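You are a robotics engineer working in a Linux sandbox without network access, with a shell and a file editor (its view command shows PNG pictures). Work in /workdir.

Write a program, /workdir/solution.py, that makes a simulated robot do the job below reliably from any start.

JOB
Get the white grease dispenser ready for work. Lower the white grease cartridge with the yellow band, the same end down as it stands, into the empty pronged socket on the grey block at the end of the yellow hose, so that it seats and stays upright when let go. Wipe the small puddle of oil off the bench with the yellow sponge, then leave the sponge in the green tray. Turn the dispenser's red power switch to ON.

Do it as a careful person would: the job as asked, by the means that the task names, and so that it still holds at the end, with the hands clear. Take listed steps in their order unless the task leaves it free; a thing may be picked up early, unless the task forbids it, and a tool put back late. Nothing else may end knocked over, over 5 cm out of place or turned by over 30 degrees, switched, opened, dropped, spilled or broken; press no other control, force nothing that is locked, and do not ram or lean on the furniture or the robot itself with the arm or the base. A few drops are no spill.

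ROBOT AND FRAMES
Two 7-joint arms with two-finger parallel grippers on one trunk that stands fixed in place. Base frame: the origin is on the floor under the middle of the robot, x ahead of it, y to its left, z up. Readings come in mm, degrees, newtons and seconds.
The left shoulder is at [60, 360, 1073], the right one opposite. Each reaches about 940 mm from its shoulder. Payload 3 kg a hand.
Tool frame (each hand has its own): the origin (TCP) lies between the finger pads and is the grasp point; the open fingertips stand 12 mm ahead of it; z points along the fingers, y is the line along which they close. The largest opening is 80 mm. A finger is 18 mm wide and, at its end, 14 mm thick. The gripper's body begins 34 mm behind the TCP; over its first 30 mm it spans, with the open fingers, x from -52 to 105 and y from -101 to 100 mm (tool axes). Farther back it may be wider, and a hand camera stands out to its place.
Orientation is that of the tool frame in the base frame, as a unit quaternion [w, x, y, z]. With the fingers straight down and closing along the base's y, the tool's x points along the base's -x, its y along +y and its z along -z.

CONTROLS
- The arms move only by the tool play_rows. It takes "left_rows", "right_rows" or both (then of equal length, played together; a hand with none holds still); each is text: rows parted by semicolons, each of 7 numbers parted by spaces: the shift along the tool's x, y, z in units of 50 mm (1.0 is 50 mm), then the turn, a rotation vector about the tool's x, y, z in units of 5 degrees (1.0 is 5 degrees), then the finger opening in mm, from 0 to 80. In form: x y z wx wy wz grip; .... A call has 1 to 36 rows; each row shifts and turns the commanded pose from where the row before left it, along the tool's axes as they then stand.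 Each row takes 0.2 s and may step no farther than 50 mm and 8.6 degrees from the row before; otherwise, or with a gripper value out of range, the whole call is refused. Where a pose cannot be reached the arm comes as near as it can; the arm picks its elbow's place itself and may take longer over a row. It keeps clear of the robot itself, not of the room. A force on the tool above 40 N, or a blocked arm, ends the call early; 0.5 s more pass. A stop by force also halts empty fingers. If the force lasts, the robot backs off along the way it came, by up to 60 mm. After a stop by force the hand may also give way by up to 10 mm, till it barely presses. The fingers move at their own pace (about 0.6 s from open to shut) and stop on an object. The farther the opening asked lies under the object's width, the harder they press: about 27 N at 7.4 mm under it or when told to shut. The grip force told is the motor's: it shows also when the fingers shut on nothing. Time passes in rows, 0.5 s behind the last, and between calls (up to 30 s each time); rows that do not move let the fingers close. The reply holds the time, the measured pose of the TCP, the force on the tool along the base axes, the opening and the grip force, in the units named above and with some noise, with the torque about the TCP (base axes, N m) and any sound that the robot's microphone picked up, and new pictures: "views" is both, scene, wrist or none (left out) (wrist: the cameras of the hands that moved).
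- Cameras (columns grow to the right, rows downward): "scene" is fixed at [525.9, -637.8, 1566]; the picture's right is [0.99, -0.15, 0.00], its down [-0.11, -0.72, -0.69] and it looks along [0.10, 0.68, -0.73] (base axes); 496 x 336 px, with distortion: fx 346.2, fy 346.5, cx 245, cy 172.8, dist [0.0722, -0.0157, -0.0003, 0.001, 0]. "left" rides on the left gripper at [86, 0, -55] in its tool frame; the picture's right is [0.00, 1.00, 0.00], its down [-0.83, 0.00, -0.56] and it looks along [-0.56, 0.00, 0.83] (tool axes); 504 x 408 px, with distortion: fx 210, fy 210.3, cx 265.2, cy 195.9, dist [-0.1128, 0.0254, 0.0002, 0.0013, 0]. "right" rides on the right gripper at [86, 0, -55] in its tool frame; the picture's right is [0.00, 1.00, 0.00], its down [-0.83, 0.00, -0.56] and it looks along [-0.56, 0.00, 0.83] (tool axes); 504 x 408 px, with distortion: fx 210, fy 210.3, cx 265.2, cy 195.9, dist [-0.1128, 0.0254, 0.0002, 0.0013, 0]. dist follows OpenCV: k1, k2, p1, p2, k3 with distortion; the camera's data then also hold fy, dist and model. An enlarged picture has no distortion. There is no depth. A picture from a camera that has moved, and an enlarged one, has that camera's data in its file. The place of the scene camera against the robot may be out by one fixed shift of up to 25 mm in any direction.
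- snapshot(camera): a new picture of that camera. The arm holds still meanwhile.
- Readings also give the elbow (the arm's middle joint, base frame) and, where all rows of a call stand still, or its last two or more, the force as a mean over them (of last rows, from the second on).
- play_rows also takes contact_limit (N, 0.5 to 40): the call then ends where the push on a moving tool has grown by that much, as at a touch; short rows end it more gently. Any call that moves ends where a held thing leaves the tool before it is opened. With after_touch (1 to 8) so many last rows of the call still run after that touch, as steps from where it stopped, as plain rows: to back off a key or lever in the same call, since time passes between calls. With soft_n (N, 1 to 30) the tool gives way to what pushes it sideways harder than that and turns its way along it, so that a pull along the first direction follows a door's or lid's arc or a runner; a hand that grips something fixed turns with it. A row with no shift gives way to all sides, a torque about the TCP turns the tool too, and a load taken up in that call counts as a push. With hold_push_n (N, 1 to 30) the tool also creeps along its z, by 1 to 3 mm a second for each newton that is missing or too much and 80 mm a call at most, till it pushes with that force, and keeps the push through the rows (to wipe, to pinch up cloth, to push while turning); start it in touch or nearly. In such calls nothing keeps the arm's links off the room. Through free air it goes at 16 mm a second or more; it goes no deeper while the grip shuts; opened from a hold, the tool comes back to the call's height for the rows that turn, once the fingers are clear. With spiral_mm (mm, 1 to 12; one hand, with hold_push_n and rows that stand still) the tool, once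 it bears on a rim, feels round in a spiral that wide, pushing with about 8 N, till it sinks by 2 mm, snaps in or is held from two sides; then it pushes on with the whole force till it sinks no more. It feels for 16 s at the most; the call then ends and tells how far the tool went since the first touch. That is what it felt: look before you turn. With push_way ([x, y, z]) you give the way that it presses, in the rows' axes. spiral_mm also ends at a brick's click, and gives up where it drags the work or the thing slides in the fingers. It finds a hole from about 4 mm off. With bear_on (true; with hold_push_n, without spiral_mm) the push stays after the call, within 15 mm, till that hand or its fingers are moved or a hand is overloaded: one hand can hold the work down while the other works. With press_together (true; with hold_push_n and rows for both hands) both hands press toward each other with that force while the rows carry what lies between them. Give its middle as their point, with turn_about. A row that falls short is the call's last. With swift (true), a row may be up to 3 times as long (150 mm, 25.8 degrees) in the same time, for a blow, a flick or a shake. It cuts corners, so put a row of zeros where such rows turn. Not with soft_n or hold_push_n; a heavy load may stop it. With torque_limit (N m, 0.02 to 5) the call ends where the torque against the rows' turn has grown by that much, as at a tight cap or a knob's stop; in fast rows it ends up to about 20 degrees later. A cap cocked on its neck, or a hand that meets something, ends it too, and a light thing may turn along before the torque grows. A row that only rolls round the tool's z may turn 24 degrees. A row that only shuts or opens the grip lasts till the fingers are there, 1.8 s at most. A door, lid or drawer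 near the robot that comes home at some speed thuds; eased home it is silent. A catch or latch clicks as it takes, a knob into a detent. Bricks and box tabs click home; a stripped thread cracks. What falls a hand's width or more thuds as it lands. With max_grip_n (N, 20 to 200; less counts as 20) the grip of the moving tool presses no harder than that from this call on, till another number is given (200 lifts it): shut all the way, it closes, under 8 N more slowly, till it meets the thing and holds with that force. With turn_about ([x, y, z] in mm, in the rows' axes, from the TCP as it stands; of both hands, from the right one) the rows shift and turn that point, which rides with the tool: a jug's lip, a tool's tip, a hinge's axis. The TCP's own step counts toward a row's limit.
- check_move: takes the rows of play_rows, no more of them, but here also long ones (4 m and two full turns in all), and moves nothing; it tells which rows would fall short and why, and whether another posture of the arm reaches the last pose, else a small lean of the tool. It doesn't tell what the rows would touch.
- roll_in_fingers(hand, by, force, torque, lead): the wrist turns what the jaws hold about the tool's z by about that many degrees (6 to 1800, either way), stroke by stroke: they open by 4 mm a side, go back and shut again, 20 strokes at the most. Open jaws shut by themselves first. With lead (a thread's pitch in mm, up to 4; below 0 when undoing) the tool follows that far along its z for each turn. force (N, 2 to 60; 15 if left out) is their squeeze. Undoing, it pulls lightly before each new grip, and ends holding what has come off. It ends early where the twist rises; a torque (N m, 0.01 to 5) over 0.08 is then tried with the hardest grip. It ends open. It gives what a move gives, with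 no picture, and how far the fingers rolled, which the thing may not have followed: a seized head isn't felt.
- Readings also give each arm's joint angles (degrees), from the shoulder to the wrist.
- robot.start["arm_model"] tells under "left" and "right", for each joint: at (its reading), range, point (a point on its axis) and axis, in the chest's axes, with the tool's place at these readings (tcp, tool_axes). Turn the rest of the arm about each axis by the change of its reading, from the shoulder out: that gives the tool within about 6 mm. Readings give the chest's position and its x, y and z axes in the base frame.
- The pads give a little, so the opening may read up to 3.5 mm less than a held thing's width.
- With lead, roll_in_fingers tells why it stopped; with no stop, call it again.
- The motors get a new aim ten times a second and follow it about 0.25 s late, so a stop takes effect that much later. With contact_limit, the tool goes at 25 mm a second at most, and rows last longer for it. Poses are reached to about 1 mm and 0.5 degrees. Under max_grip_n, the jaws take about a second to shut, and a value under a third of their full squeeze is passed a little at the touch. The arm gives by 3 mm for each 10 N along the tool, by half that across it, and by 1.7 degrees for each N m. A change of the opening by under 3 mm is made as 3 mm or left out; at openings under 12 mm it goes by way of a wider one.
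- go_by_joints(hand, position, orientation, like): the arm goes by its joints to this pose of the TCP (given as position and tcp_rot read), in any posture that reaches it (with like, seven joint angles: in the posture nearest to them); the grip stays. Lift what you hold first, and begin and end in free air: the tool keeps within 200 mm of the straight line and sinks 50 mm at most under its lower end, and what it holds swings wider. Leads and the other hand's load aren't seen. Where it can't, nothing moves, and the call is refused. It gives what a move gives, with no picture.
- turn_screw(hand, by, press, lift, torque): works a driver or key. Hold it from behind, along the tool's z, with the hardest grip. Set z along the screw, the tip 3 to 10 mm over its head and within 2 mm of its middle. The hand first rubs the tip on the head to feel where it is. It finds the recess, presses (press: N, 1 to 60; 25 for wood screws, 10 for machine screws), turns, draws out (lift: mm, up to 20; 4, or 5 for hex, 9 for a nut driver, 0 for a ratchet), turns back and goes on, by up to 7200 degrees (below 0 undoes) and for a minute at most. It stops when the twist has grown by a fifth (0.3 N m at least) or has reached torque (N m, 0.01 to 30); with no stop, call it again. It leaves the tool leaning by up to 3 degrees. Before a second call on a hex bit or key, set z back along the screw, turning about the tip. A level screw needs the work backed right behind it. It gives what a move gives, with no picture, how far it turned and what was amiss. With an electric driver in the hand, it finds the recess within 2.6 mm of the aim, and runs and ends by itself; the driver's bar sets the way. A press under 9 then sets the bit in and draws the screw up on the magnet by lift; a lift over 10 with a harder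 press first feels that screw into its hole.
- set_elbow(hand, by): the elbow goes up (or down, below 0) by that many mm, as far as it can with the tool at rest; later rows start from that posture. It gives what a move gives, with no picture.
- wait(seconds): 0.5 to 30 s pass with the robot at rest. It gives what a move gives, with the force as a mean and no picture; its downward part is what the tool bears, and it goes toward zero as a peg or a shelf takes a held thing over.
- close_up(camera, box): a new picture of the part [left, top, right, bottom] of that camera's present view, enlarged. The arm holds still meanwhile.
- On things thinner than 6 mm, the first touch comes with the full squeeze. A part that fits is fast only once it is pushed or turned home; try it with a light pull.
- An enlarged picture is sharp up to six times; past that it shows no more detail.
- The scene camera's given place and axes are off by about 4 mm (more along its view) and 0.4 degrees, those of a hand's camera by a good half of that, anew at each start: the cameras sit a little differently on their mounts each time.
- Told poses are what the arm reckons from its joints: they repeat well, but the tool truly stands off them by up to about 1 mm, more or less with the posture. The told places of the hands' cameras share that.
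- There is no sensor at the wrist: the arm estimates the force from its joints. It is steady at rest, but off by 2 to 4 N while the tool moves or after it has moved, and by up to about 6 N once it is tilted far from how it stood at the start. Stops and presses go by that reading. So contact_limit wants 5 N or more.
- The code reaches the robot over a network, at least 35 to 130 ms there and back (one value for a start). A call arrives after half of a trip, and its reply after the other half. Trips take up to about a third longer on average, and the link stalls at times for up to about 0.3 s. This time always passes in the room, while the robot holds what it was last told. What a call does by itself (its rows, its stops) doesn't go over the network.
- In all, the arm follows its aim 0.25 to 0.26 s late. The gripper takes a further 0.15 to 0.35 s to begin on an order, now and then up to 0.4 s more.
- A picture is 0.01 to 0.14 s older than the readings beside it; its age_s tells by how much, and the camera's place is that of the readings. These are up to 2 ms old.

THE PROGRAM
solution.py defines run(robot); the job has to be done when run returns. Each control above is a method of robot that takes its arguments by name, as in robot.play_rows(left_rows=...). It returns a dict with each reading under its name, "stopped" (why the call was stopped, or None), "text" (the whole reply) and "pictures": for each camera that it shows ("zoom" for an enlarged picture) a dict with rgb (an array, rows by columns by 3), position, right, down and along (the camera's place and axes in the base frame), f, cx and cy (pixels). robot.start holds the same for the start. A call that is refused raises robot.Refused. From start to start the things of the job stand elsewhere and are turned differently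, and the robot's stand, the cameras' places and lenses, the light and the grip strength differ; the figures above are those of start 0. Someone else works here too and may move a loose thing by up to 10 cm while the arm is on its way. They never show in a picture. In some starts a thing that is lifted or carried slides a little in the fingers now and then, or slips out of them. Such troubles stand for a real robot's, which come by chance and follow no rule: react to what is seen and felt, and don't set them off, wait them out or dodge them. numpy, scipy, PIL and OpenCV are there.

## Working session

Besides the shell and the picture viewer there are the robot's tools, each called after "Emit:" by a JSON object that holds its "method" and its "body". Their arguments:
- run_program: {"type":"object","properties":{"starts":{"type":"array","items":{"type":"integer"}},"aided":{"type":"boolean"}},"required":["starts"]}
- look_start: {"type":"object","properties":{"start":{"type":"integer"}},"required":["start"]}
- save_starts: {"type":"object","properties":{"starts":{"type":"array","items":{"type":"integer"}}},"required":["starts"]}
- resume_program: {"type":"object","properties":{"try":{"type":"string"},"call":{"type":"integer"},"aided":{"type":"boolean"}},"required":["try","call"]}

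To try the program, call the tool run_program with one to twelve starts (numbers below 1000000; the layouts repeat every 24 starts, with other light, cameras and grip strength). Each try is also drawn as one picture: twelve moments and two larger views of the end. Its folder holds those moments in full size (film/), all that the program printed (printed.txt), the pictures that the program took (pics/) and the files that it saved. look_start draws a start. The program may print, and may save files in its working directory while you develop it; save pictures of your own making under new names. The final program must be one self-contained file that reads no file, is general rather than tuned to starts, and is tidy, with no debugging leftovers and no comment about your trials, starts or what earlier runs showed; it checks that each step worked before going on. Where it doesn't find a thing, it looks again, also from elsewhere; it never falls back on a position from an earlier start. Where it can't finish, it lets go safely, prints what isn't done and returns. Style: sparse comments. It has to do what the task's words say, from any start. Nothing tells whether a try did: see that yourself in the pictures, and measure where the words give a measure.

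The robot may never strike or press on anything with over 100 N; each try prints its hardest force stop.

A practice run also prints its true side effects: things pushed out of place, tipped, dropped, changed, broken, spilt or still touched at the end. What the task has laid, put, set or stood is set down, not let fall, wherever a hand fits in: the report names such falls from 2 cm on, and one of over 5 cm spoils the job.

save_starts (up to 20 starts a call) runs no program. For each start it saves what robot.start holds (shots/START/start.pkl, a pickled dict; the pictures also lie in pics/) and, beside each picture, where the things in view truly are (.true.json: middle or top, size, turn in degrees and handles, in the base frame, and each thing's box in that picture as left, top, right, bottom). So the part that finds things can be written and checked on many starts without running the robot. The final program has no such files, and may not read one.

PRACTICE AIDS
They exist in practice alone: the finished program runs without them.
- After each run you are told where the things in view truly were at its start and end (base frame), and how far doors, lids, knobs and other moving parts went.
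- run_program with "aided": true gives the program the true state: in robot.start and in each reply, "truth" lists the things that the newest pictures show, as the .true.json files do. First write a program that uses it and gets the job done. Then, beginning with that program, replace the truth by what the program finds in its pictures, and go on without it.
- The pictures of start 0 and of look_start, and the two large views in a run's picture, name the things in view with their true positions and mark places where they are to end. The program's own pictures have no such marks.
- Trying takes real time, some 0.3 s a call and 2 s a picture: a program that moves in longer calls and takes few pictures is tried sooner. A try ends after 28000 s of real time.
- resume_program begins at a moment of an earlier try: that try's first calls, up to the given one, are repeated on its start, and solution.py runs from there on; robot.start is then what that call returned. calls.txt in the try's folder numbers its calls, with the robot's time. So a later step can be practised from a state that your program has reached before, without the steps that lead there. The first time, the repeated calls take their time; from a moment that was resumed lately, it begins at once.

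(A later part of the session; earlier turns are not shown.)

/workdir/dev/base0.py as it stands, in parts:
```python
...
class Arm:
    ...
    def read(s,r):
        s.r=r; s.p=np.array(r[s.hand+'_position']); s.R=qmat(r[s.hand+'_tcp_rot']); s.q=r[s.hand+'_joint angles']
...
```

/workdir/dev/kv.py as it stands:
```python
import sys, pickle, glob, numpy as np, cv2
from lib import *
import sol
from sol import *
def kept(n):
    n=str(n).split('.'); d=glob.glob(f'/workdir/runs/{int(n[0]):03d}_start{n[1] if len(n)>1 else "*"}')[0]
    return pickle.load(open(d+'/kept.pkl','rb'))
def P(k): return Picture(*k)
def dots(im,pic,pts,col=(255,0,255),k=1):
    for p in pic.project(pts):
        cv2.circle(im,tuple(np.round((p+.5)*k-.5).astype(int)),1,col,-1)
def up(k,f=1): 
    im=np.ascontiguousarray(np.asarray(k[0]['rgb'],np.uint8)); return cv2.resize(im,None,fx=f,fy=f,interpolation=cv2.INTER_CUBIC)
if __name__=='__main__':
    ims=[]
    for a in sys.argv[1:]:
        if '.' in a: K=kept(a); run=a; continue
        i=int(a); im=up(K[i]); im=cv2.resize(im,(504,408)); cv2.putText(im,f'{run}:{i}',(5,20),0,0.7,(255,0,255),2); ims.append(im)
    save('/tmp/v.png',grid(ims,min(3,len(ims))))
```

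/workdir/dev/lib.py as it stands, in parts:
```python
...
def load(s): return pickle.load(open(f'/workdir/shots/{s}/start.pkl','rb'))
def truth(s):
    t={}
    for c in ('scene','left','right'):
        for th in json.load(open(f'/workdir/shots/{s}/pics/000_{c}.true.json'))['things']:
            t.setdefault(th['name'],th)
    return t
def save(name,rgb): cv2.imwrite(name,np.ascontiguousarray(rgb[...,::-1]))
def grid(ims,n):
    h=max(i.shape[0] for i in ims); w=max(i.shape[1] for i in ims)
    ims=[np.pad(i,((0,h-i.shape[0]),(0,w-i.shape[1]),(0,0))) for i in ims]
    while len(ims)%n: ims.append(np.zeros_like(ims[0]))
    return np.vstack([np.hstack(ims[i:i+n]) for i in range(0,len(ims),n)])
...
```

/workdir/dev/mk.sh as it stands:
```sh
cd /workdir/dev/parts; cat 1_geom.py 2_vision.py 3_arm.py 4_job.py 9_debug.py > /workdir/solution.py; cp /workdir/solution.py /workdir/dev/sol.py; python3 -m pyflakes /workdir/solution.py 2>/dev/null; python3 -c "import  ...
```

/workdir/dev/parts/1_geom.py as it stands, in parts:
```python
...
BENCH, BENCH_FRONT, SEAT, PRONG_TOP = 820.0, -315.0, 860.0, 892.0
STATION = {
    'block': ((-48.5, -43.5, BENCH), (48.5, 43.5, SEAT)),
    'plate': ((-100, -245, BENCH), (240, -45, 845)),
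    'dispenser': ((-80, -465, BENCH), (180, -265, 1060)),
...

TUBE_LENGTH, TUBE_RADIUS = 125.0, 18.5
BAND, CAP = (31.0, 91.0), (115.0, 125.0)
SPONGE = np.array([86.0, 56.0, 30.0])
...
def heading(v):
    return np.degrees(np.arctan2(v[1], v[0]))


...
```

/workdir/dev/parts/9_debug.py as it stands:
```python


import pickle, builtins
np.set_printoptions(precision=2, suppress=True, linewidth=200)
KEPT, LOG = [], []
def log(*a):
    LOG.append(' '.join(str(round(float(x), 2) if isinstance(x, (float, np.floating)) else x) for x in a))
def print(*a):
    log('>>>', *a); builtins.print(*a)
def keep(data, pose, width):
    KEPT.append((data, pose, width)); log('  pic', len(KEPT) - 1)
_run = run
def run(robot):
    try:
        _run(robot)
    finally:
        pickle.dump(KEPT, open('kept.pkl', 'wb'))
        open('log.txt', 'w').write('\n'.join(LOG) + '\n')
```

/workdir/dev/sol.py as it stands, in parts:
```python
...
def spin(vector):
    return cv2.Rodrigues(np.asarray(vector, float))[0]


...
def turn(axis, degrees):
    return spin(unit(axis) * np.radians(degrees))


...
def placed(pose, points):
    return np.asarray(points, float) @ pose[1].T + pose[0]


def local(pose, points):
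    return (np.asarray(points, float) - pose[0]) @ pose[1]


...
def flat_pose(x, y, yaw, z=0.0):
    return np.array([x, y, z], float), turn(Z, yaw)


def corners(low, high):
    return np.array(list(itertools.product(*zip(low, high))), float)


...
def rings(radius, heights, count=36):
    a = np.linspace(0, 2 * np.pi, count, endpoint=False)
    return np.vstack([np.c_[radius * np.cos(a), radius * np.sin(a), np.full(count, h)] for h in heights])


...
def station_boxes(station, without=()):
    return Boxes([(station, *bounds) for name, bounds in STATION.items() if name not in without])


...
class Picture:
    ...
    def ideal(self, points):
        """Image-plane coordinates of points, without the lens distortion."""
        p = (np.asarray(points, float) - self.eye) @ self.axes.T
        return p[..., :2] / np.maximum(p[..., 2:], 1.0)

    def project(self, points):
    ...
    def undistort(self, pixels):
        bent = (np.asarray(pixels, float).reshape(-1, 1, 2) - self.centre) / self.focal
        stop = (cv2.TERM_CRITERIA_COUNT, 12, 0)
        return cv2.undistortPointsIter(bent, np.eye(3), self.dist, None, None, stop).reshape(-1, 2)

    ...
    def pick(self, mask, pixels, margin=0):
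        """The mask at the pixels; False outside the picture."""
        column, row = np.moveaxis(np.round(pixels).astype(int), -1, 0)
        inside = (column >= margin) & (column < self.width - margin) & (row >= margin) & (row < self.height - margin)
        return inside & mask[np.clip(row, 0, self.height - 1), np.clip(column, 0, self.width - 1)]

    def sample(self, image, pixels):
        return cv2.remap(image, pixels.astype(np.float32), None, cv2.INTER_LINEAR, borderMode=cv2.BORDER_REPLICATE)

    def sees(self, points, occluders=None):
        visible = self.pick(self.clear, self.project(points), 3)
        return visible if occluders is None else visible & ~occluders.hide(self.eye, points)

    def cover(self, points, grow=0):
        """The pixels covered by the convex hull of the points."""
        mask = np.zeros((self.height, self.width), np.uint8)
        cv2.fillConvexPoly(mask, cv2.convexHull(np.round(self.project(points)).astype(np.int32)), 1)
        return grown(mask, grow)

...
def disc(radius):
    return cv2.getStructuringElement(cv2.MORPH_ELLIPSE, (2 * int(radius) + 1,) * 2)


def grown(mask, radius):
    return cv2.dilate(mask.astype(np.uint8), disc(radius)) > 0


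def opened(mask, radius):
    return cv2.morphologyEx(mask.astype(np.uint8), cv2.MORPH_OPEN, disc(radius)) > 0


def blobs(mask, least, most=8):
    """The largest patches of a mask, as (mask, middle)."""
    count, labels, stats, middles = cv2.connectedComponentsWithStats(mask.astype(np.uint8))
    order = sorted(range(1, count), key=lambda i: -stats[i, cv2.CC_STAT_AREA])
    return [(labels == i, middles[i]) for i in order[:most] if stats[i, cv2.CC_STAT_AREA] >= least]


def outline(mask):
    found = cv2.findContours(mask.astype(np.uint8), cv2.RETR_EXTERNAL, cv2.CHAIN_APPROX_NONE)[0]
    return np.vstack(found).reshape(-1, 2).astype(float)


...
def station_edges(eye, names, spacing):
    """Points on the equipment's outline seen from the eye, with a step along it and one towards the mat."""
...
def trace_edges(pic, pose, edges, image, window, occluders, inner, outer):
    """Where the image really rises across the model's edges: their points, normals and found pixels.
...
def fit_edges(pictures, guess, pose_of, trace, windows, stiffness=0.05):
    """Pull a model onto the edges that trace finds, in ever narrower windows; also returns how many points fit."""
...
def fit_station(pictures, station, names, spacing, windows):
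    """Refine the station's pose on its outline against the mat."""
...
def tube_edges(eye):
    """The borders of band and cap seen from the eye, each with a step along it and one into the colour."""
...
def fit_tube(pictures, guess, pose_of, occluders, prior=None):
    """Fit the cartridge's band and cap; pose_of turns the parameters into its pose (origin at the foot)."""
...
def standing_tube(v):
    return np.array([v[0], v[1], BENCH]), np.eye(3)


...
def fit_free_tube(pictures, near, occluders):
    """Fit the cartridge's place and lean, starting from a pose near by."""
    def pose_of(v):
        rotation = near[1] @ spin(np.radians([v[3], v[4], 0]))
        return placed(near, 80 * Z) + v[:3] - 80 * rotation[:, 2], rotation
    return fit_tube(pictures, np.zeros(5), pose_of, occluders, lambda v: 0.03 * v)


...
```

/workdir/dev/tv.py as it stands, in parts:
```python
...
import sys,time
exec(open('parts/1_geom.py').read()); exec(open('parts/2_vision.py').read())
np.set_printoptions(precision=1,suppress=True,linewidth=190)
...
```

```bash
cd /workdir/dev; grep -n -A34 "found sponge \[722" ../runs/010_start16/log.txt | cut -c1-135 | sed -e 's/ \+/ /g'; python3 kv.py 10.16 12 13 14 15 16 17
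```

```text
41:found sponge [722.31 228.09 835. ] [-220.91 111.5 835. ] 99.95 [0. 0. 1.]
42-left fingers 80 80.0
43-left play 11 {} at [722.9 228.4 932.9] err [0.59 0.31 0.9 ] w 80.0 F [0.1, 1.6, 0.5] t 48.6 
44- pic 11
45-closing in [719.35 228.91 835. ] [-2.96 0.82 0. ] 0.83
46-left play 4 {} at [718.9 228.6 886.3] err [-0.45 -0.31 -0.7 ] w 76.0 F [-0.3, 0.7, -0.8] t 50.2 
47- pic 12
48-closing in [720.31 228.36 835. ] [-2. 0.27 0. ] 1.54
49-left play 4 {} at [720.5 229.1 841.7] err [ 0.19 0.74 -0.3 ] w 76.0 F [-0.5, 0.2, -1.5] t 51.7 
50-left fingers 0 14.8
51-left play 5 {} at [720.8 228.9 906.5] err [-0.21 0.28 -1.9 ] w 14.8 F [-0.9, 0.6, -2.2] t 56.9 
52-left play 7 {} at [702.2 79.4 897.6] err [0.17 0.5 0.6 ] w 14.8 F [-0.3, 1.3, -2.0] t 59.2 
53-left play 3 {} at [701.8 78. 855.9] err [-0.23 -0.9 -0.1 ] w 14.8 F [-0.6, 0.4, 0.1] t 60.4 
54-left play 5 {'contact_limit': 5} at [702.7 78.1 843.4] err [ 0.67 -0.8 7.4 ] w 14.8 F [-2.2, 0.5, 0.6] t 62.1 stopped in row 5 (l
55-left play 17 {'hold_push_n': 6} at [709.8 77.6 839.7] err [ 4.61 4.17 -3.7 ] w 15.0 F [6.9, 6.7, 6.2] t 66.1 
56-left play 20 {'hold_push_n': 6} at [701.9 78.8 839.5] err [-0.13 -0.1 -0.2 ] w 15.2 F [7.1, 7.6, 6.3] t 70.6 
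57-left play 4 {} at [698.1 75.7 895.3] err [-3.53 -3.12 -4.2 ] w 14.8 F [0.2, 1.3, -2.1] t 72.0 
58-left play 9 {} at [791.4 94. 989.5] err [ 0.3 -0.58 -0.3 ] w 14.8 F [-1.6, 0.8, -3.0] t 74.4 
59- pic 13
60-oil left None 1.0
61-left play 9 {} at [703.7 -33.5 901.6] err [ 0.33 -0.08 -0.4 ] w 14.8 F [0.9, 0.8, -1.9] t 77.6 
62-left play 4 {'contact_limit': 8} at [703.4 -33.6 858.7] err [ 0.03 -0.18 0.7 ] w 14.8 F [-0.5, 0.5, -1.8] t 79.9 
63-left play 6 {'contact_limit': 5} at [703.9 -34.1 843.9] err [ 0.53 -0.68 5.9 ] w 14.8 F [-2.1, -0.3, 0.0] t 81.9 stopped in row 6 (
64-left fingers 68 68.0
65-left play 6 {} at [703.8 -33.1 921.4] err [ 0.43 0.32 -0.6 ] w 68.0 F [-0.5, 1.1, -3.9] t 85.1 
66-left play 17 {} at [ 398.5 410.1 1161. ] err [-1.46 0.08 -1.9 ] w 68.0 F [0.9, 0.6, -1.1] t 89.9 
67-right play 13 {} at [ 664.6 -54.7 1067.6] err [-0.9 -1.16 -0.13] w 80.0 F [-0.6, -0.1, 1.7] t 93.8 
68- pic 14
69-found sponge [697.29 -14.14 848. ] [-246.07 -130.72 848. ] 117.05 [0.89 0.45 0. ]
70-right play 14 {} at [697.5 -13.9 959.3] err [0.21 0.24 1.3 ] w 80.0 F [-0.5, 0.3, 2.6] t 97.4 
71- pic 15
72-closing in [695.79 -19.92 848. ] [-1.5 -5.78 0. ] 1.72
73-right play 4 {} at [696. -19.3 912.4] err [ 0.21 0.62 -0.6 ] w 76.0 F [0.4, 0.6, 2.1] t 99.7 
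74- pic 16
75-closing in [695.87 -19.81 848. ] [-1.43 -5.67 0. ] 0.73
```

View /tmp/v.png

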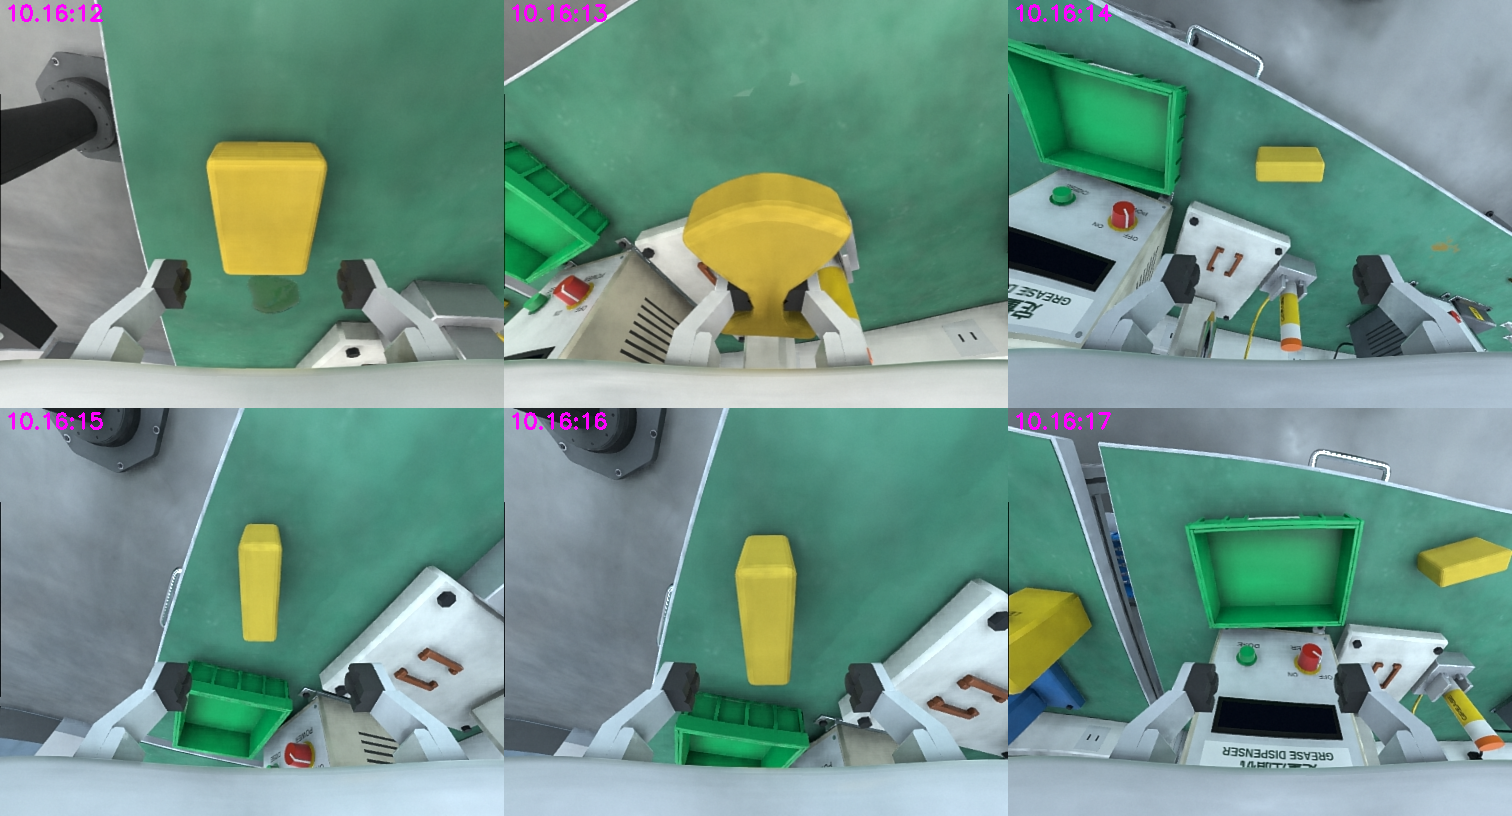

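```bash
cd /workdir/dev; cat > t3.py <<'E'
from kv import *
import re
def top(k,st,c=(-188,-5),r=70,res=0.5):
    pic=P(k); x,y=np.meshgrid(np.arange(c[0]+r,c[0]-r,-res),np.arange(c[1]+r,c[1]-r,-res),indexing='ij')
    pts=placed(st,np.stack([x,y,np.full_like(x,820)],-1))
    return pic.sample(np.asarray(k[0]['rgb'],np.uint8),pic.project(pts))
ims=[]
for run in ('10.16','9.1','9.8','10.12'):
    K=kept(run); a,b=run.split('.'); L=open(f'/workdir/runs/{int(a):03d}_start{b}/log.txt').read().split('\n')
    t=truth(int(b))['cartridge socket']; st=flat_pose(*t['top'][:2],t['yaw']+90)
    ids=[int(L[i-1].split()[1]) for i,l in enumerate(L) if l.startswith('oil')]
    ims.append([top(K[i],st) for i in ids[:2]])
save('/tmp/v.png',grid([a for a,b in ims]+[b for a,b in ims],4))
E
python3 t3.py
```

```text
(no output)
```

View /tmp/v.png

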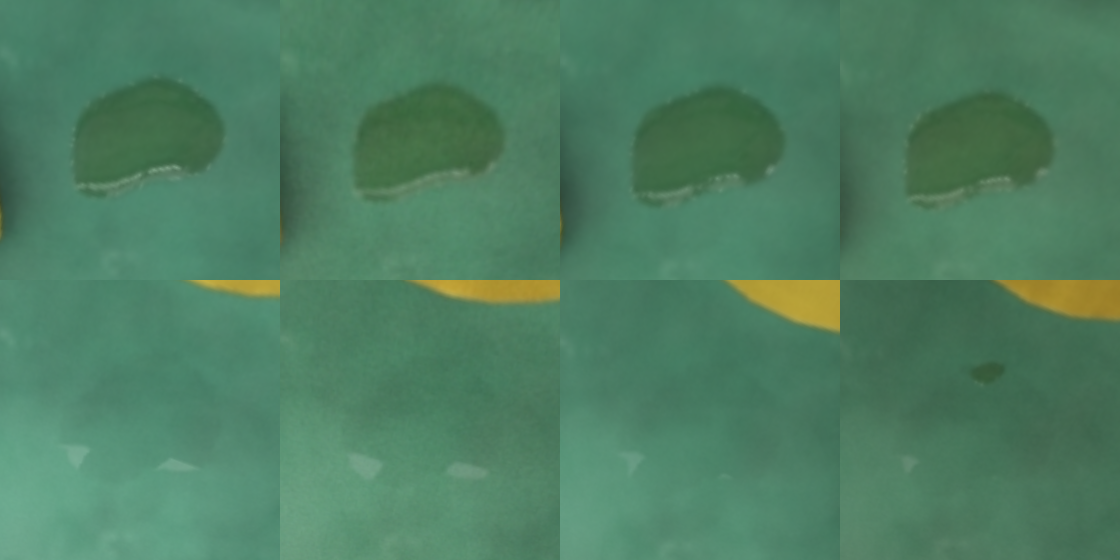

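```bash
cd /workdir/dev; grep -h "oil left" ../runs/010_start12/log.txt; grep -c "oil left (" ../runs/010*/log.txt | tr '\n' ' '; cat > t4.py <<'E'
from kv import *
def top(k,st,c=(-188,-5),r=60,res=0.6):
    pic=P(k); x,y=np.meshgrid(np.arange(c[0]+r,c[0]-r,-res),np.arange(c[1]+r,c[1]-r,-res),indexing='ij')
    pts=placed(st,np.stack([x,y,np.full_like(x,820)],-1))
    ok=pic.sees(pts.reshape(-1,3)).mean()
    return pic.sample(np.asarray(k[0]['rgb'],np.uint8),pic.project(pts)),ok,np.linalg.norm(pic.eye-pts.mean((0,1)))
ims=[]
for run in sys.argv[1:]:
    K=kept(run); a,b=run.split('.'); L=open(f'/workdir/runs/{int(a):03d}_start{b}/log.txt').read().split('\n')
    t=truth(int(b)%24)['cartridge socket']; st=flat_pose(*t['top'][:2],t['yaw']+90)
    ids=[int(L[i-1].split()[1]) for i,l in enumerate(L) if l.startswith('oil left')]
    row=[]
    for i in range(ids[0],len(K)):
        im,ok,d=top(K[i],st)
        if ok>0.9 and d<330 and len(row)<6:
            im=np.clip((im-im.mean((0,1)))*2.5+im.mean((0,1)),0,255).astype(np.uint8)
            cv2.putText(im,f'{run}:{i}',(5,15),0,0.5,(255,0,255),1); row.append(im)
    ims+=row+[np.zeros_like(row[0])]*(6-len(row))
save('/tmp/v.png',grid(ims,6))
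E
python3 t4.py 10.16 9.1 10.12 9.6
```

```text
oil left None 1.0
../runs/010_start10/log.txt:0 ../runs/010_start11/log.txt:0 ../runs/010_start12/log.txt:0 ../runs/010_start13/log.txt:0 ../runs/010_start14/log.txt:0 ../runs/010_start15/log.txt:1 ../runs/010_start16/log.txt:0 ../runs/010_start17/log.txt:0 ../runs/010_start18/log.txt:0 ../runs/010_start20/log.txt:0 ../runs/010_start21/log.txt:0 ../runs/010_start9/log.txt:0 
```

View /tmp/v.png

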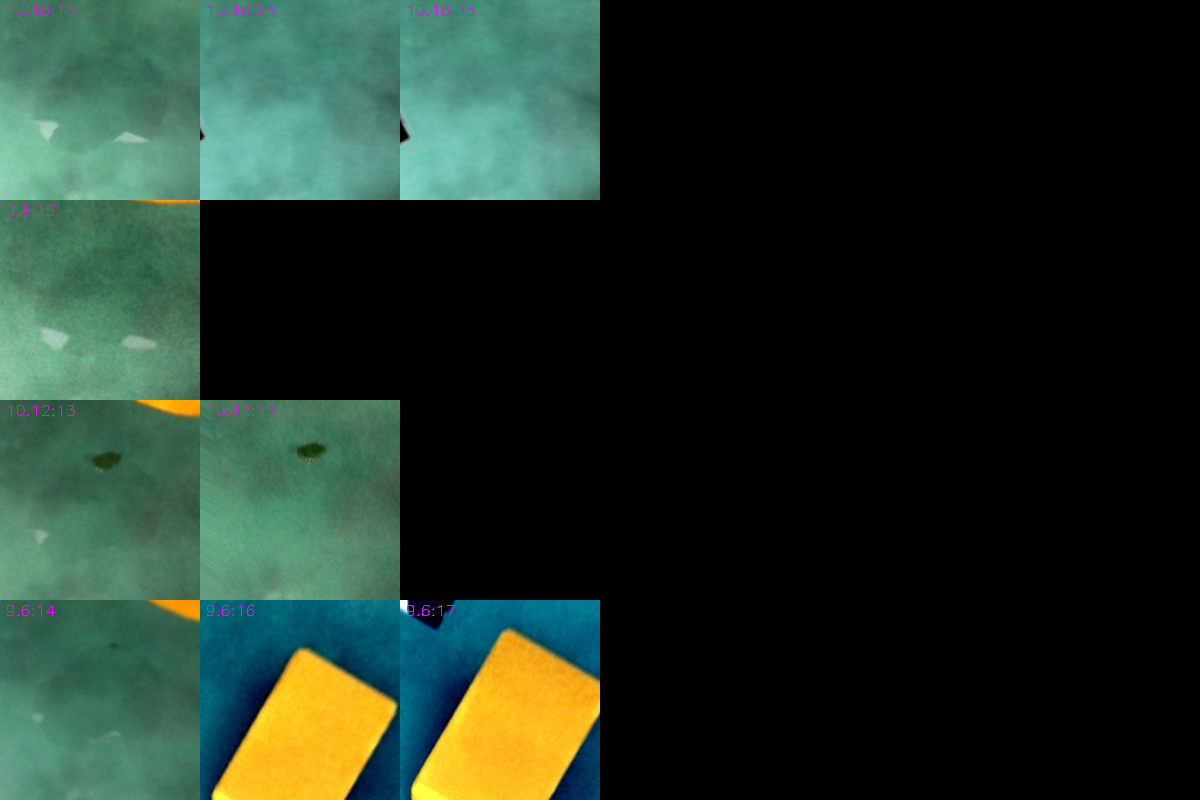

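```bash
cd /workdir/dev; grep -n -B22 "wipe_oil: the tray" ../runs/010_start14/log.txt | cut -c1-60 | sed -e 's/ \+/ /g' | tr '\n' ';'; cat > t5.py <<'E'
from kv import *
ims=[]
for run,ids in (('10.14',(9,10,11)),('10.12',(13,))):
  K=kept(run)
  for i in ids:
    pic=P(K[i]); im=up(K[i])
    m=im.copy(); m[pic.tray]=(255,0,255); m[pic.tray&(pic.red_ratio<0.38)]=(255,0,0)
    ims+=[im,m]
save('/tmp/v.png',grid(ims[0::2]+ims[1::2],4))
E
python3 t5.py
```

```text
33-oil [-213. -40. 820.] [-165. 28. 820.];34-left play 8 {} at [ 584.7 262. 1051.6] err [ 1.26 -0.85;35- pic 9;36-left play 1 {} at [ 568.3 257.2 1051.1] err [-0.15 1.09;37- pic 10;38-left play 12 {} at [ 322.7 587.9 1129.2] err [1.47 0.01 ;39- pic 11;40-left play 12 {} at [ 558.2 272.2 1128.4] err [-1.52 0.5;41- pic 12;42-left play 3 {} at [ 584.1 261.2 1050.4] err [ 0.75 0.46;43- pic 13;44-left play 18 {} at [ 129.5 681.5 1124.4] err [ 0.12 -0.6;45-left play 1 {} at [ 128.9 681.4 1128.3] err [-0.48 -0.78;46- pic 14;47-left play 10 {} at [ 449.1 714.1 1128.2] err [ 0.09 -0.4;48- pic 15;49-left play 9 {} at [ 495.2 435.5 1126.5] err [ 0.08 -0.07;50- pic 16;51-left play 6 {} at [ 583.2 267.6 1052.4] err [-0.53 0.86;52- pic 17;53-left play 6 {} at [ 711.8 122.1 1128.1] err [-0.68 -0.68;54- pic 18;55:>>> wipe_oil: the tray is nowhere to be seen;
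```

View /tmp/v.png

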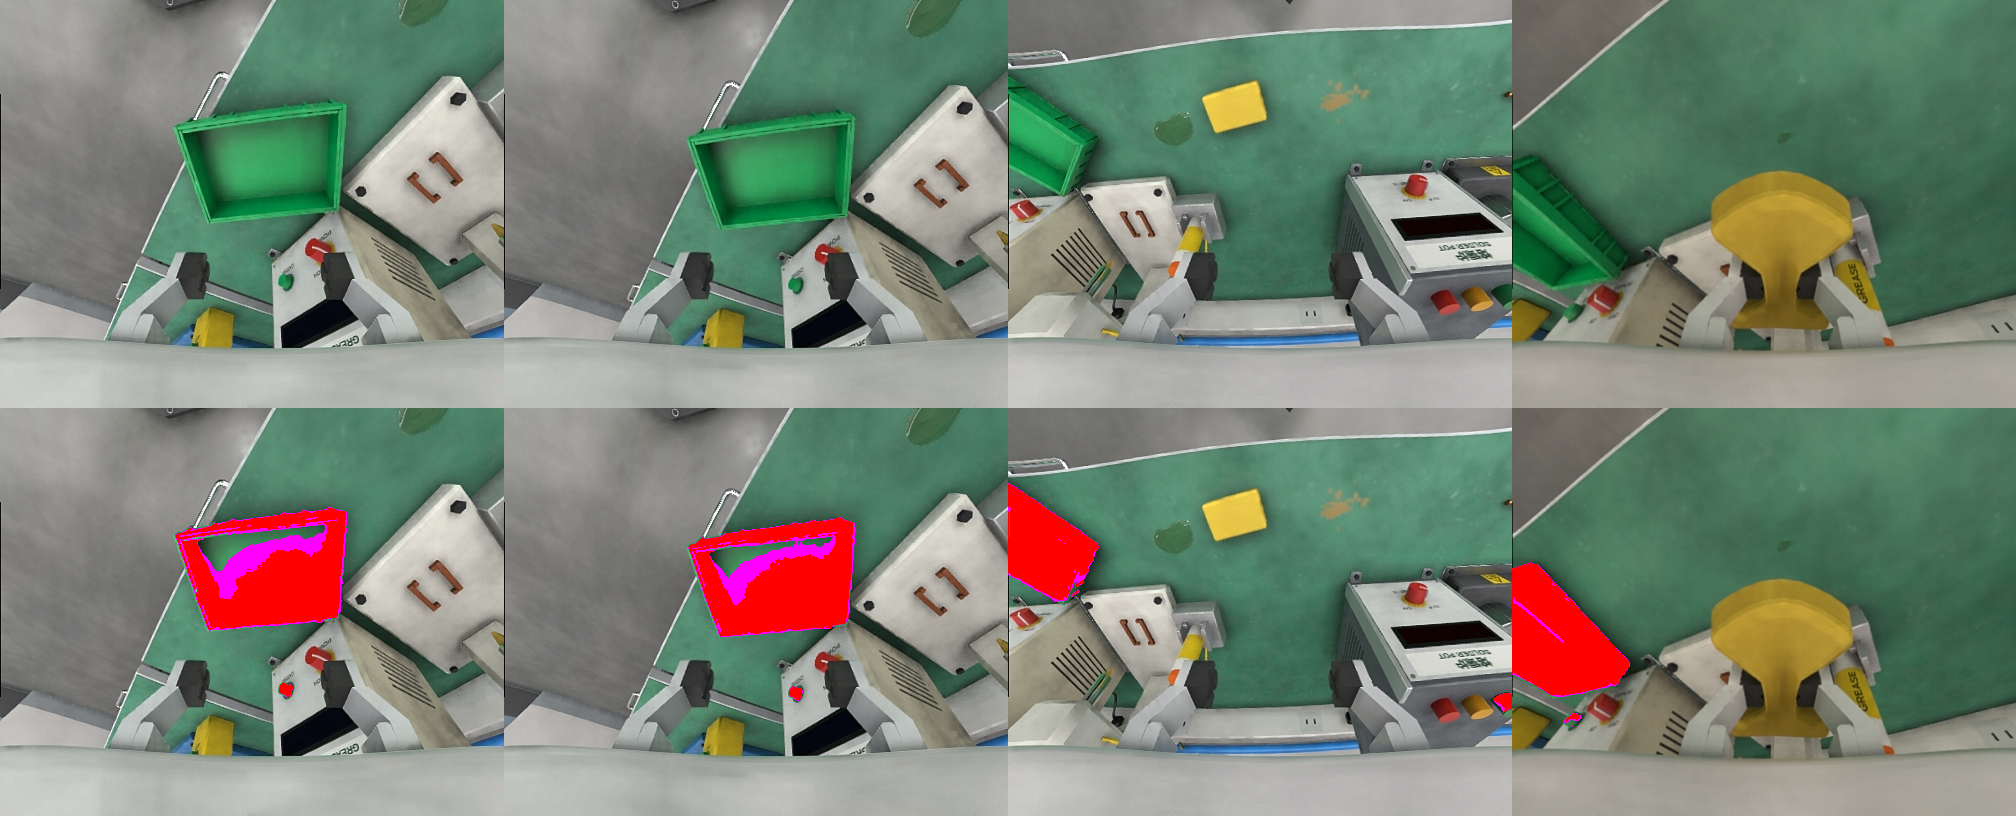

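```bash
cd /workdir/dev; cat > ds.py <<'E'
from kv import *
import os,re
def runs(which=(9,10)):
    for d in sorted(glob.glob('/workdir/runs/*')):
        m=re.match(r'(\d+)_start(\d+)',os.path.basename(d))
        if int(m[1]) in which and os.path.exists(d+'/log.txt'):
            s=int(m[2]); t=truth(s%24); k=t['cartridge socket']
            yield f'{int(m[1])}.{s}',pickle.load(open(d+'/kept.pkl','rb')),open(d+'/log.txt').read().split('\n'),t,flat_pose(*k['top'][:2],k['yaw']+90)
def after(L,prefix):
    "picture ids that directly precede log lines with this prefix"
    return [int(L[i-1].split()[1]) for i,l in enumerate(L) if l.startswith(prefix) and L[i-1].startswith('  pic')]
def wrap(a,m=180): return (a+m/2)%m-m/2
E
cat > c1.py <<'E'
from ds import *
D=[]
dirs=rings(1,[0],32)[:,:2].T
for name,K,L,t,st in runs():
    tr=t['parts tray']; tp=flat_pose(*tr['centre'][:2],tr['yaw'],820)
    n=0
    for i,k in enumerate(K):
        if 'dist' not in k[0]: continue
        pic=P(k); c=placed(tp,corners((-105,-80,0),(105,80,50)))
        if not pic.sees(c,station_boxes(st)).all() or pic.pick(pic.yellow,pic.project(c)).any() or (grown(pic.yellow,2)&pic.cover(c)).sum()>30: continue
        mask=opened(cv2.morphologyEx(pic.tray.astype(np.uint8),cv2.MORPH_CLOSE,disc(2)),2)
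        b=blobs(mask,400,1)
        if not b: continue
        D.append((name,i,pic,tp,(pic.undistort(outline(b[0][0]))@dirs).max(0))); n+=1
        if n>=3: break
print(len(D)); print(tr)
def shape(p):
    x,y,z,z2,xb,yb=p
    return np.vstack([corners((-x,-y,z2),(x,y,z)),corners((-xb,-yb,0),(xb,yb,0))])
def res(p): return np.concatenate([((pic.ideal(placed(tp,shape(p)))@dirs).max(0)-r)*pic.focal[0] for _,_,pic,tp,r in D])
p0=[100,75,50,44,96,71]
r=least_squares(res,p0,loss='soft_l1'); print(r.x,np.median(np.abs(res(p0))),np.median(np.abs(res(r.x))))
for p in (p0,r.x):
  out=[]
  for name,i,pic,tp,re_ in D:
    f=lambda v:((pic.ideal(placed((tp[0]+[v[0],v[1],0],tp[1]@turn(Z,v[2])),shape(p)))@dirs).max(0)-re_)*pic.focal[0]
    v=least_squares(f,np.zeros(3),loss='cauchy').x; out.append([*v,np.median(np.abs(f(v)))])
  out=np.array(out); print(out.mean(0),out.std(0),np.abs(out).max(0))
E
python3 c1.py
```

```text
29
{'name': 'parts tray', 'centre': [674.0, -246.0, 845.0], 'size': [200.0, 150.0, 50.0], 'yaw': 46.0, 'tilt': 0, 'foot_top_z': [820.0, 870.0], 'box': [223, 227, 330, 346]}
[98.21 73.43 47.92 19.61 98.13 66.57] 2.1694694631924616 1.269660219326018
[1.6  0.1  0.18 1.59] [1.72 1.93 0.74 0.72] [5.45 3.43 2.03 3.34]
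[ 0.   -0.15  0.15  0.7 ] [1.8  1.73 0.4  0.34] [4.46 4.84 0.79 1.56]
```

```bash
cd /workdir/dev; cat > c2.py <<'E'
from ds import *
import copy
np.set_printoptions(precision=2,suppress=True,linewidth=200)
D=[];names=[]
for name,K,L,t,st in runs():
    tube=standing_tube(t['grease cartridge']['centre']); occ=station_boxes(st)
    ids=(after(L,'found cart')[:1]+after(L,'closing in')[:2])
    ids=[i for i in ids if i<=4]
    j=len(names); names.append(name)
    for i in ids:
        pic=P(K[i]); f,s=fit_free_tube([pic],tube,occ)
        col=pic.yellow|pic.orange
        pts,n,tg=trace_edges(pic,f,tube_edges(local(f,pic.eye)),pic.warmth,2,occ,col,~col)
        D.append((j,'tube',pic,K[i][1][1],tube,pts,n,tg))
    i=after(L,'socket')[0]; pic=P(K[i])
    f,c=fit_station([pic],st,('block','plate'),2.5,(24,12,6,4))
    mat, other = pic.green & ~pic.tray, pic.clear & ~pic.green & ~pic.yellow
    pts,n,tg=trace_edges(pic,f,station_edges(local(f,pic.eye),('block','plate'),2.5),pic.greenness,6,station_boxes(f),mat,other)
    D.append((j,'st',pic,K[i][1][1],st,pts,n,tg))
pickle.dump((names,D),open('/tmp/c2.pkl','wb'))
# show the station edge points
ims=[]
for j,kind,pic,R,pose,pts,n,tg in D:
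    if kind=='st' and j in (0,1,2,4,5,7):
        im=np.ascontiguousarray(pic.rgb.astype(np.uint8)); 
        for p in tg: cv2.circle(im,tuple(np.round(p).astype(int)),1,(255,0,255),-1)
        for p in pic.project(placed(pose,pts)): cv2.circle(im,tuple(np.round(p).astype(int)),0,(255,255,0),-1)
        ims.append(cv2.resize(im,(620,502))); print(im.shape)
save('/tmp/v.png',grid(ims,3))
E
python3 c2.py
```

```text
(408, 504, 3)
(408, 504, 3)
(408, 504, 3)
(408, 504, 3)
(408, 504, 3)
(408, 504, 3)
```

View /tmp/v.png

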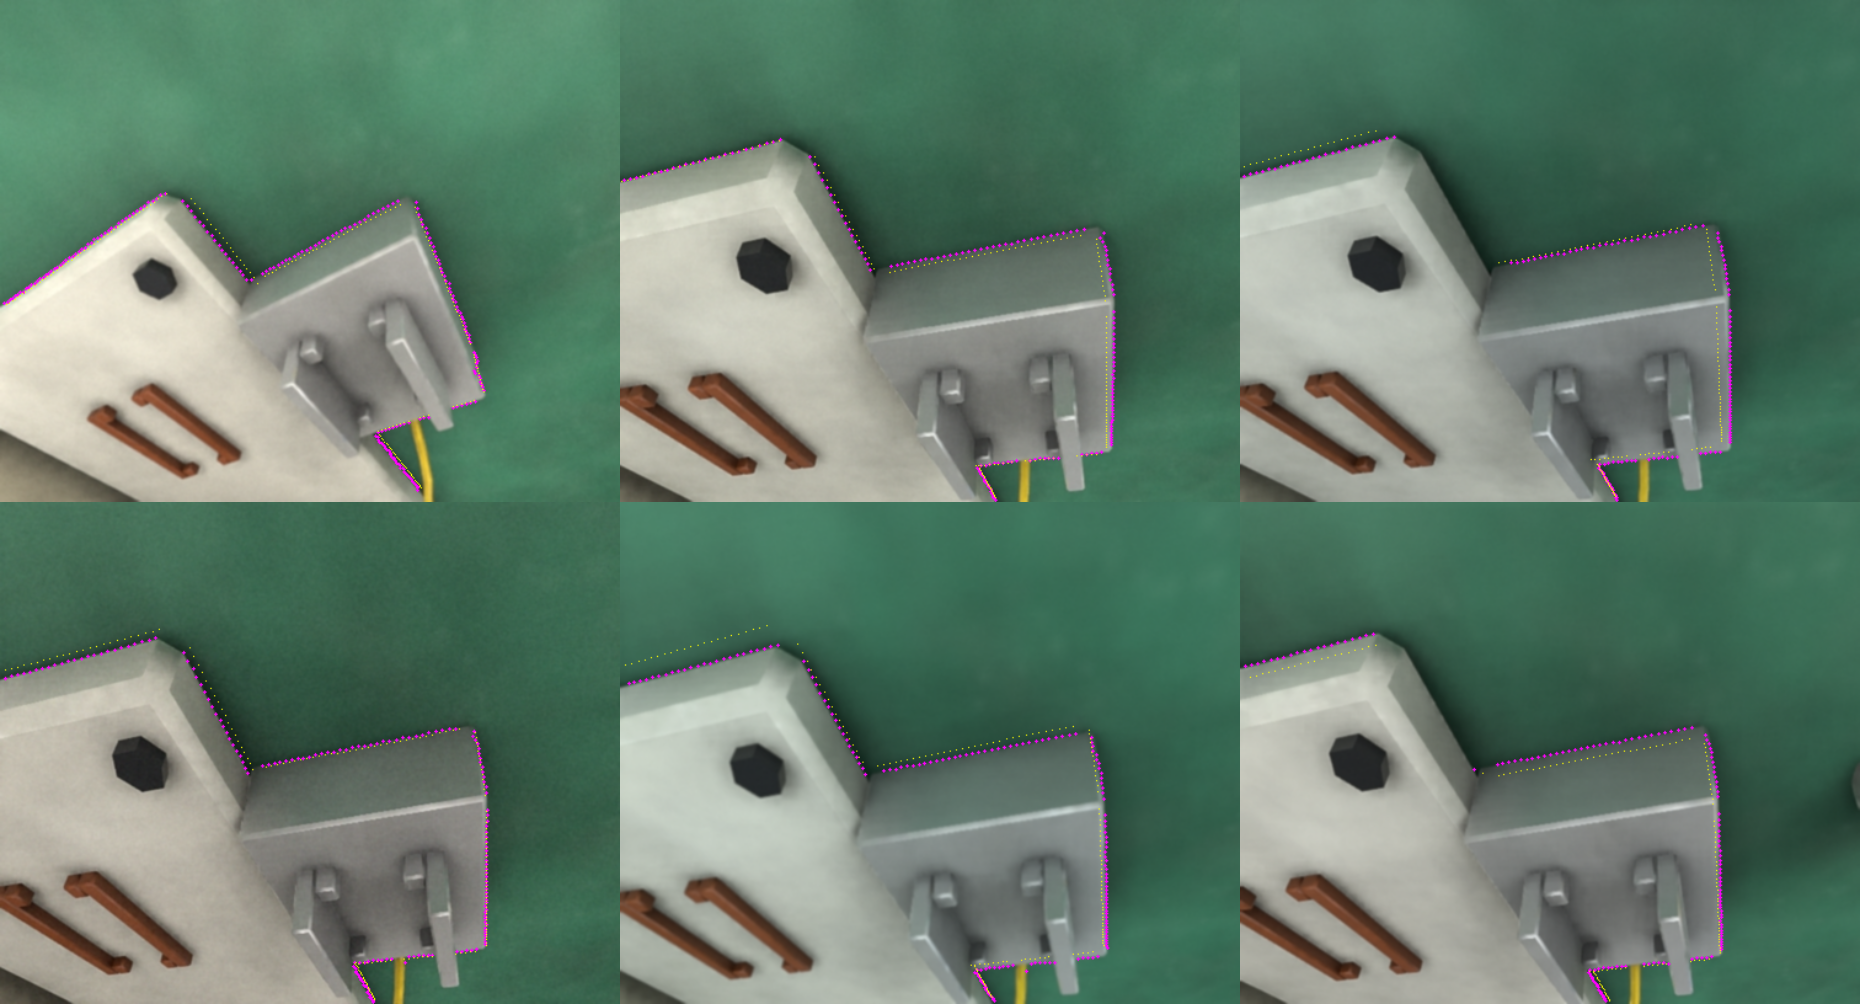

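```bash
cd /workdir/dev; cat > c3.py <<'E'
from ds import *
np.set_printoptions(precision=2,suppress=True,linewidth=200)
names,D=pickle.load(open('/tmp/c2.pkl','rb'))
N=len(names)
def adj(kind,pts,g):
    p=pts.copy()
    if kind=='tube':
        arc=np.isclose(p[:,2],31)|np.isclose(p[:,2],91)|np.isclose(p[:,2],115)
        p[np.isclose(pts[:,2],31),2]+=g[0]; p[np.isclose(pts[:,2],91),2]+=g[1]; p[np.isclose(pts[:,2],115),2]+=g[2]
        p[~arc,:2]*=1+g[3]/18.5
        p[arc,:2]*=1+g[10]/18.5
        p[np.isclose(pts[:,2],115),:2]*=1+g[11]/18.5
    else:
        p[np.isclose(pts[:,0],-48.5),0]-=g[4]; p[np.isclose(pts[:,0],48.5),0]+=g[5]; p[np.isclose(pts[:,1],43.5),1]+=g[6]
        p[np.isclose(pts[:,0],-100),0]-=g[7]; p[np.isclose(pts[:,1],-45)&(pts[:,2]<821),1]+=g[8];  p[np.isclose(pts[:,1],-45)&(pts[:,2]>844),1]+=g[9]
    return p
def res(v,parts=False):
    g=v[:12]; d=v[12:].reshape(N,8); out=[]
    for j,kind,pic,R,pose,pts,n,tg in D:
        w=placed(pose,adj(kind,pts,g))
        if kind=='tube': w=w+[d[j,6],d[j,7],0]
        w=pic.eye+(w-pic.eye)@spin(R@np.radians(d[j,3:6])).T+R@d[j,:3]
        out.append(((pic.project(w)-tg)*n).sum(1)*(0.4 if kind=='st' else 1))
    if parts: return out
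    return np.r_[np.concatenate(out)/3,(d[:,:3]/2.0).ravel(),(d[:,3:6]/0.2).ravel(),(d[:,6:]/0.4).ravel(),g/5]
r=least_squares(res,np.zeros(12+8*N),loss='soft_l1',f_scale=1.0,max_nfev=12)
print('b0 b1 c0 Rsil | front back left | pfront pleft_bot pleft_top | Rarc Rcap',r.x[:12]); d=r.x[12:].reshape(N,8)
print(d.mean(0),d.std(0))
for nm,x in zip(names,d): print(nm,x[:6])
o=res(r.x,True); print([round(float(np.median(np.abs(x))),2) for x in o][:24])
E
time python3 c3.py
```

```text
b0 b1 c0 Rsil | front back left | pfront pleft_bot pleft_top | Rarc Rcap [-1.86 -2.05 -0.84 -0.22  1.58 -0.93  1.5  -0.63 -1.11 -0.   -0.61  0.28]
[-0.48  0.18 -0.55  0.02  0.03  0.02 -0.07  0.02] [1.7  0.98 1.88 0.1  0.09 0.09 0.22 0.21]
9.1 [ 0.07 -1.05 -3.57  0.05  0.05  0.05]
9.2 [ 1.63  0.39 -0.44  0.03 -0.13 -0.11]
9.3 [-1.88  1.85 -2.49 -0.21  0.13 -0.05]
9.4 [-0.12  0.3  -1.14  0.03  0.05  0.12]
9.5 [-0.72 -1.24  1.78  0.06 -0.05 -0.1 ]
9.6 [-3.49  0.38  1.34 -0.14 -0.13 -0.03]
9.7 [-1.6  -0.86 -2.36 -0.04  0.07 -0.04]
9.8 [ 2.35 -0.95 -3.98  0.1   0.03  0.09]
10.10 [ 0.66 -0.1  -2.7   0.06  0.03  0.16]
10.11 [-1.37  0.94  0.72 -0.03 -0.04 -0.01]
10.12 [ 1.35  1.32  1.1   0.04  0.16 -0.06]
10.13 [-0.14 -0.72 -1.02  0.25  0.04  0.06]
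10.14 [-2.93  0.08  2.85  0.15  0.06  0.08]
10.15 [-1.65  1.71 -0.16 -0.1  -0.01 -0.03]
10.16 [-3.25  0.14 -2.23  0.01  0.03  0.02]
10.17 [-1.35 -0.8   1.05  0.04  0.04 -0.08]
10.18 [ 0.06  1.47 -1.75 -0.06  0.12  0.06]
10.20 [ 1.8   1.39 -0.14 -0.02  0.22  0.23]
10.21 [-0.91 -0.86  0.57  0.14 -0.07  0.12]
10.9 [ 1.92  0.24  1.62 -0.01  0.08 -0.13]
[0.24, 0.45, 0.41, 0.16, 0.24, 0.27, 0.31, 0.38, 0.6, 0.36, 0.4, 0.19, 0.25, 0.22, 0.19, 0.31, 0.11, 0.37, 0.15, 0.22, 0.3, 0.2, 0.17, 0.16]
real	0m27.284s
user	0m28.668s
sys	0m0.306s
```

```bash
cd /workdir/dev; python3 - <<'E'
p='parts/1_geom.py'; s=open(p).read()
s=s.replace("'block': ((-48.5, -43.5, BENCH), (48.5, 43.5, SEAT))","'block': ((-50, -45, BENCH), (47.8, 45, SEAT))")
s=s.replace("'plate': ((-100, -245, BENCH), (240, -45, 845))","'plate': ((-100.6, -245, BENCH), (240, -46, 845))")
s=s.replace("TUBE_LENGTH, TUBE_RADIUS = 125.0, 18.5\nBAND, CAP = (31.0, 91.0), (115.0, 125.0)","TUBE_LENGTH, TUBE_RADIUS = 125.0, 18.25\nBAND, CAP = (29.3, 89.1), (114.3, 125.0)")
open(p,'w').write(s)
E
sh mk.sh; cat > c4.py <<'E'
from ds import *
np.set_printoptions(precision=2,suppress=True,linewidth=200)
O=[]
for name,K,L,t,st in runs():
    tube=standing_tube(t['grease cartridge']['centre']); occ=station_boxes(st)
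    i=after(L,'socket')[0]; pic=P(K[i]); R=K[i][1][1]
    f,c=fit_station([pic],st,('block','plate'),2.5,(24,12,6,4))
    def trace(pic, pose, window):
        edges = station_edges(local(pose, pic.eye), ('block','plate'), 2.5)
        mat, other = pic.green & ~pic.tray, pic.clear & ~pic.green & ~pic.yellow
        return trace_edges(pic, pose, edges, pic.greenness, window, station_boxes(pose), mat, other)
    v,c2=fit_edges([pic],[*f[0][:2],heading(f[1][:,0]),0],lambda v:flat_pose(*v),trace,(6,4,3))
    e3=R.T@(f[0]-st[0]); e4=R.T@(flat_pose(*v)[0]-st[0])
    pic=P(K[4]); R2=K[4][1][1]
    tt,s=fit_tube([pic],tube[0],lambda v:(np.array(v),np.eye(3)),occ)
    et=R2.T@(tt[0]-tube[0])
    print(name,e3,e4,c2,round(v[2]-heading(st[1][:,0]),2),'tube',et,'diff',e4-et); O.append(np.r_[e3-et,e4-et])
O=np.array(O); print(O.mean(0),O.std(0))
E
python3 c4.py
```

```text
9.1 [-0.36 -1.15  0.1 ] [-0.06 -1.25 -3.05] 199 0.26 tube [-0.13 -1.36 -3.11] diff [0.07 0.11 0.06]
9.2 [ 0.41  0.67 -0.22] [ 0.47  0.61 -1.06] 145 0.52 tube [ 1.61  0.34 -0.53] diff [-1.14  0.26 -0.53]
9.3 [-2.12  3.26  1.13] [-1.96  2.85 -2.39] 159 0.46 tube [-1.62  1.93 -2.46] diff [-0.35  0.91  0.07]
9.4 [-0.09  0.3   0.02] [-0.05  0.33 -0.05] 177 0.07 tube [-0.55  0.09 -0.37] diff [0.5  0.24 0.31]
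9.5 [-1.4  -1.05  0.74] [-1.45 -1.05  2.38] 129 0.48 tube [-0.72 -1.33  1.78] diff [-0.74  0.28  0.61]
9.6 [-4.39  1.33  2.31] [-4.4   1.33  2.  ] 154 0.31 tube [-4.03  0.37  1.8 ] diff [-0.37  0.96  0.2 ]
9.7 [-1.82 -0.76  0.48] [-1.62 -0.58 -0.54] 157 0.21 tube [-2.03 -0.89 -1.75] diff [0.41 0.31 1.21]
9.8 [ 2.24 -1.   -1.17] [ 2.34 -1.16 -2.85] 125 0.29 tube [ 2.13 -1.36 -3.61] diff [0.22 0.2  0.76]
10.10 [ 0.04 -0.75 -0.01] [ 0.24 -0.73 -1.86] 198 0.01 tube [ 0.26 -0.09 -2.2 ] diff [-0.02 -0.64  0.34]
10.11 [-1.8   1.3   0.96] [-1.81  1.31  1.68] 155 0.34 tube [-1.74  0.98  1.33] diff [-0.07  0.33  0.35]
10.12 [ 1.63  1.41 -0.86] [1.59 1.55 2.01] 138 0.58 tube [1.69 1.16 1.27] diff [-0.1   0.4   0.74]
10.13 [-0.27 -2.62  0.07] [-0.6  -2.96  1.82] 160 0.14 tube [-0.21 -0.46 -0.72] diff [-0.38 -2.5   2.53]
10.14 [-2.6  -0.65  0.69] [-3.05 -1.07  4.24] 192 0.24 tube [-4.06  0.56  4.4 ] diff [ 1.01 -1.63 -0.17]
10.15 [-2.12  2.47  1.11] [-2.11  2.46  0.9 ] 162 0.35 tube [-1.96  1.87  0.16] diff [-0.15  0.59  0.74]
10.16 [-3.43  0.85  1.82] [-3.16  0.34 -2.09] 132 0.57 tube [-3.49 -0.05 -1.74] diff [ 0.33  0.39 -0.35]
10.17 [-1.61 -0.7   0.85] [-1.67 -0.66  2.76] 135 0.48 tube [-1.58 -0.7   1.33] diff [-0.09  0.04  1.44]
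10.18 [-0.08  1.29  0.02] [ 0.06  1.47 -0.64] 163 0.07 tube [ 0.14  1.84 -1.44] diff [-0.08 -0.37  0.8 ]
10.20 [ 3.07  2.   -0.84] [2.91 1.93 0.34] 170 -0.01 tube [1.39 1.56 1.  ] diff [ 1.52  0.37 -0.65]
10.21 [-1.75 -1.83  0.46] [-2.12 -2.28  2.08] 145 -0.11 tube [-1.1  -0.91  0.93] diff [-1.02 -1.37  1.16]
10.9 [ 2.1   0.38 -1.1 ] [1.96 0.72 2.64] 139 0.79 tube [2.45 0.42 1.37] diff [-0.5   0.3   1.27]
[-0.04  0.04  0.46 -0.05 -0.04  0.54] [0.64 0.78 2.01 0.61 0.85 0.74]
```

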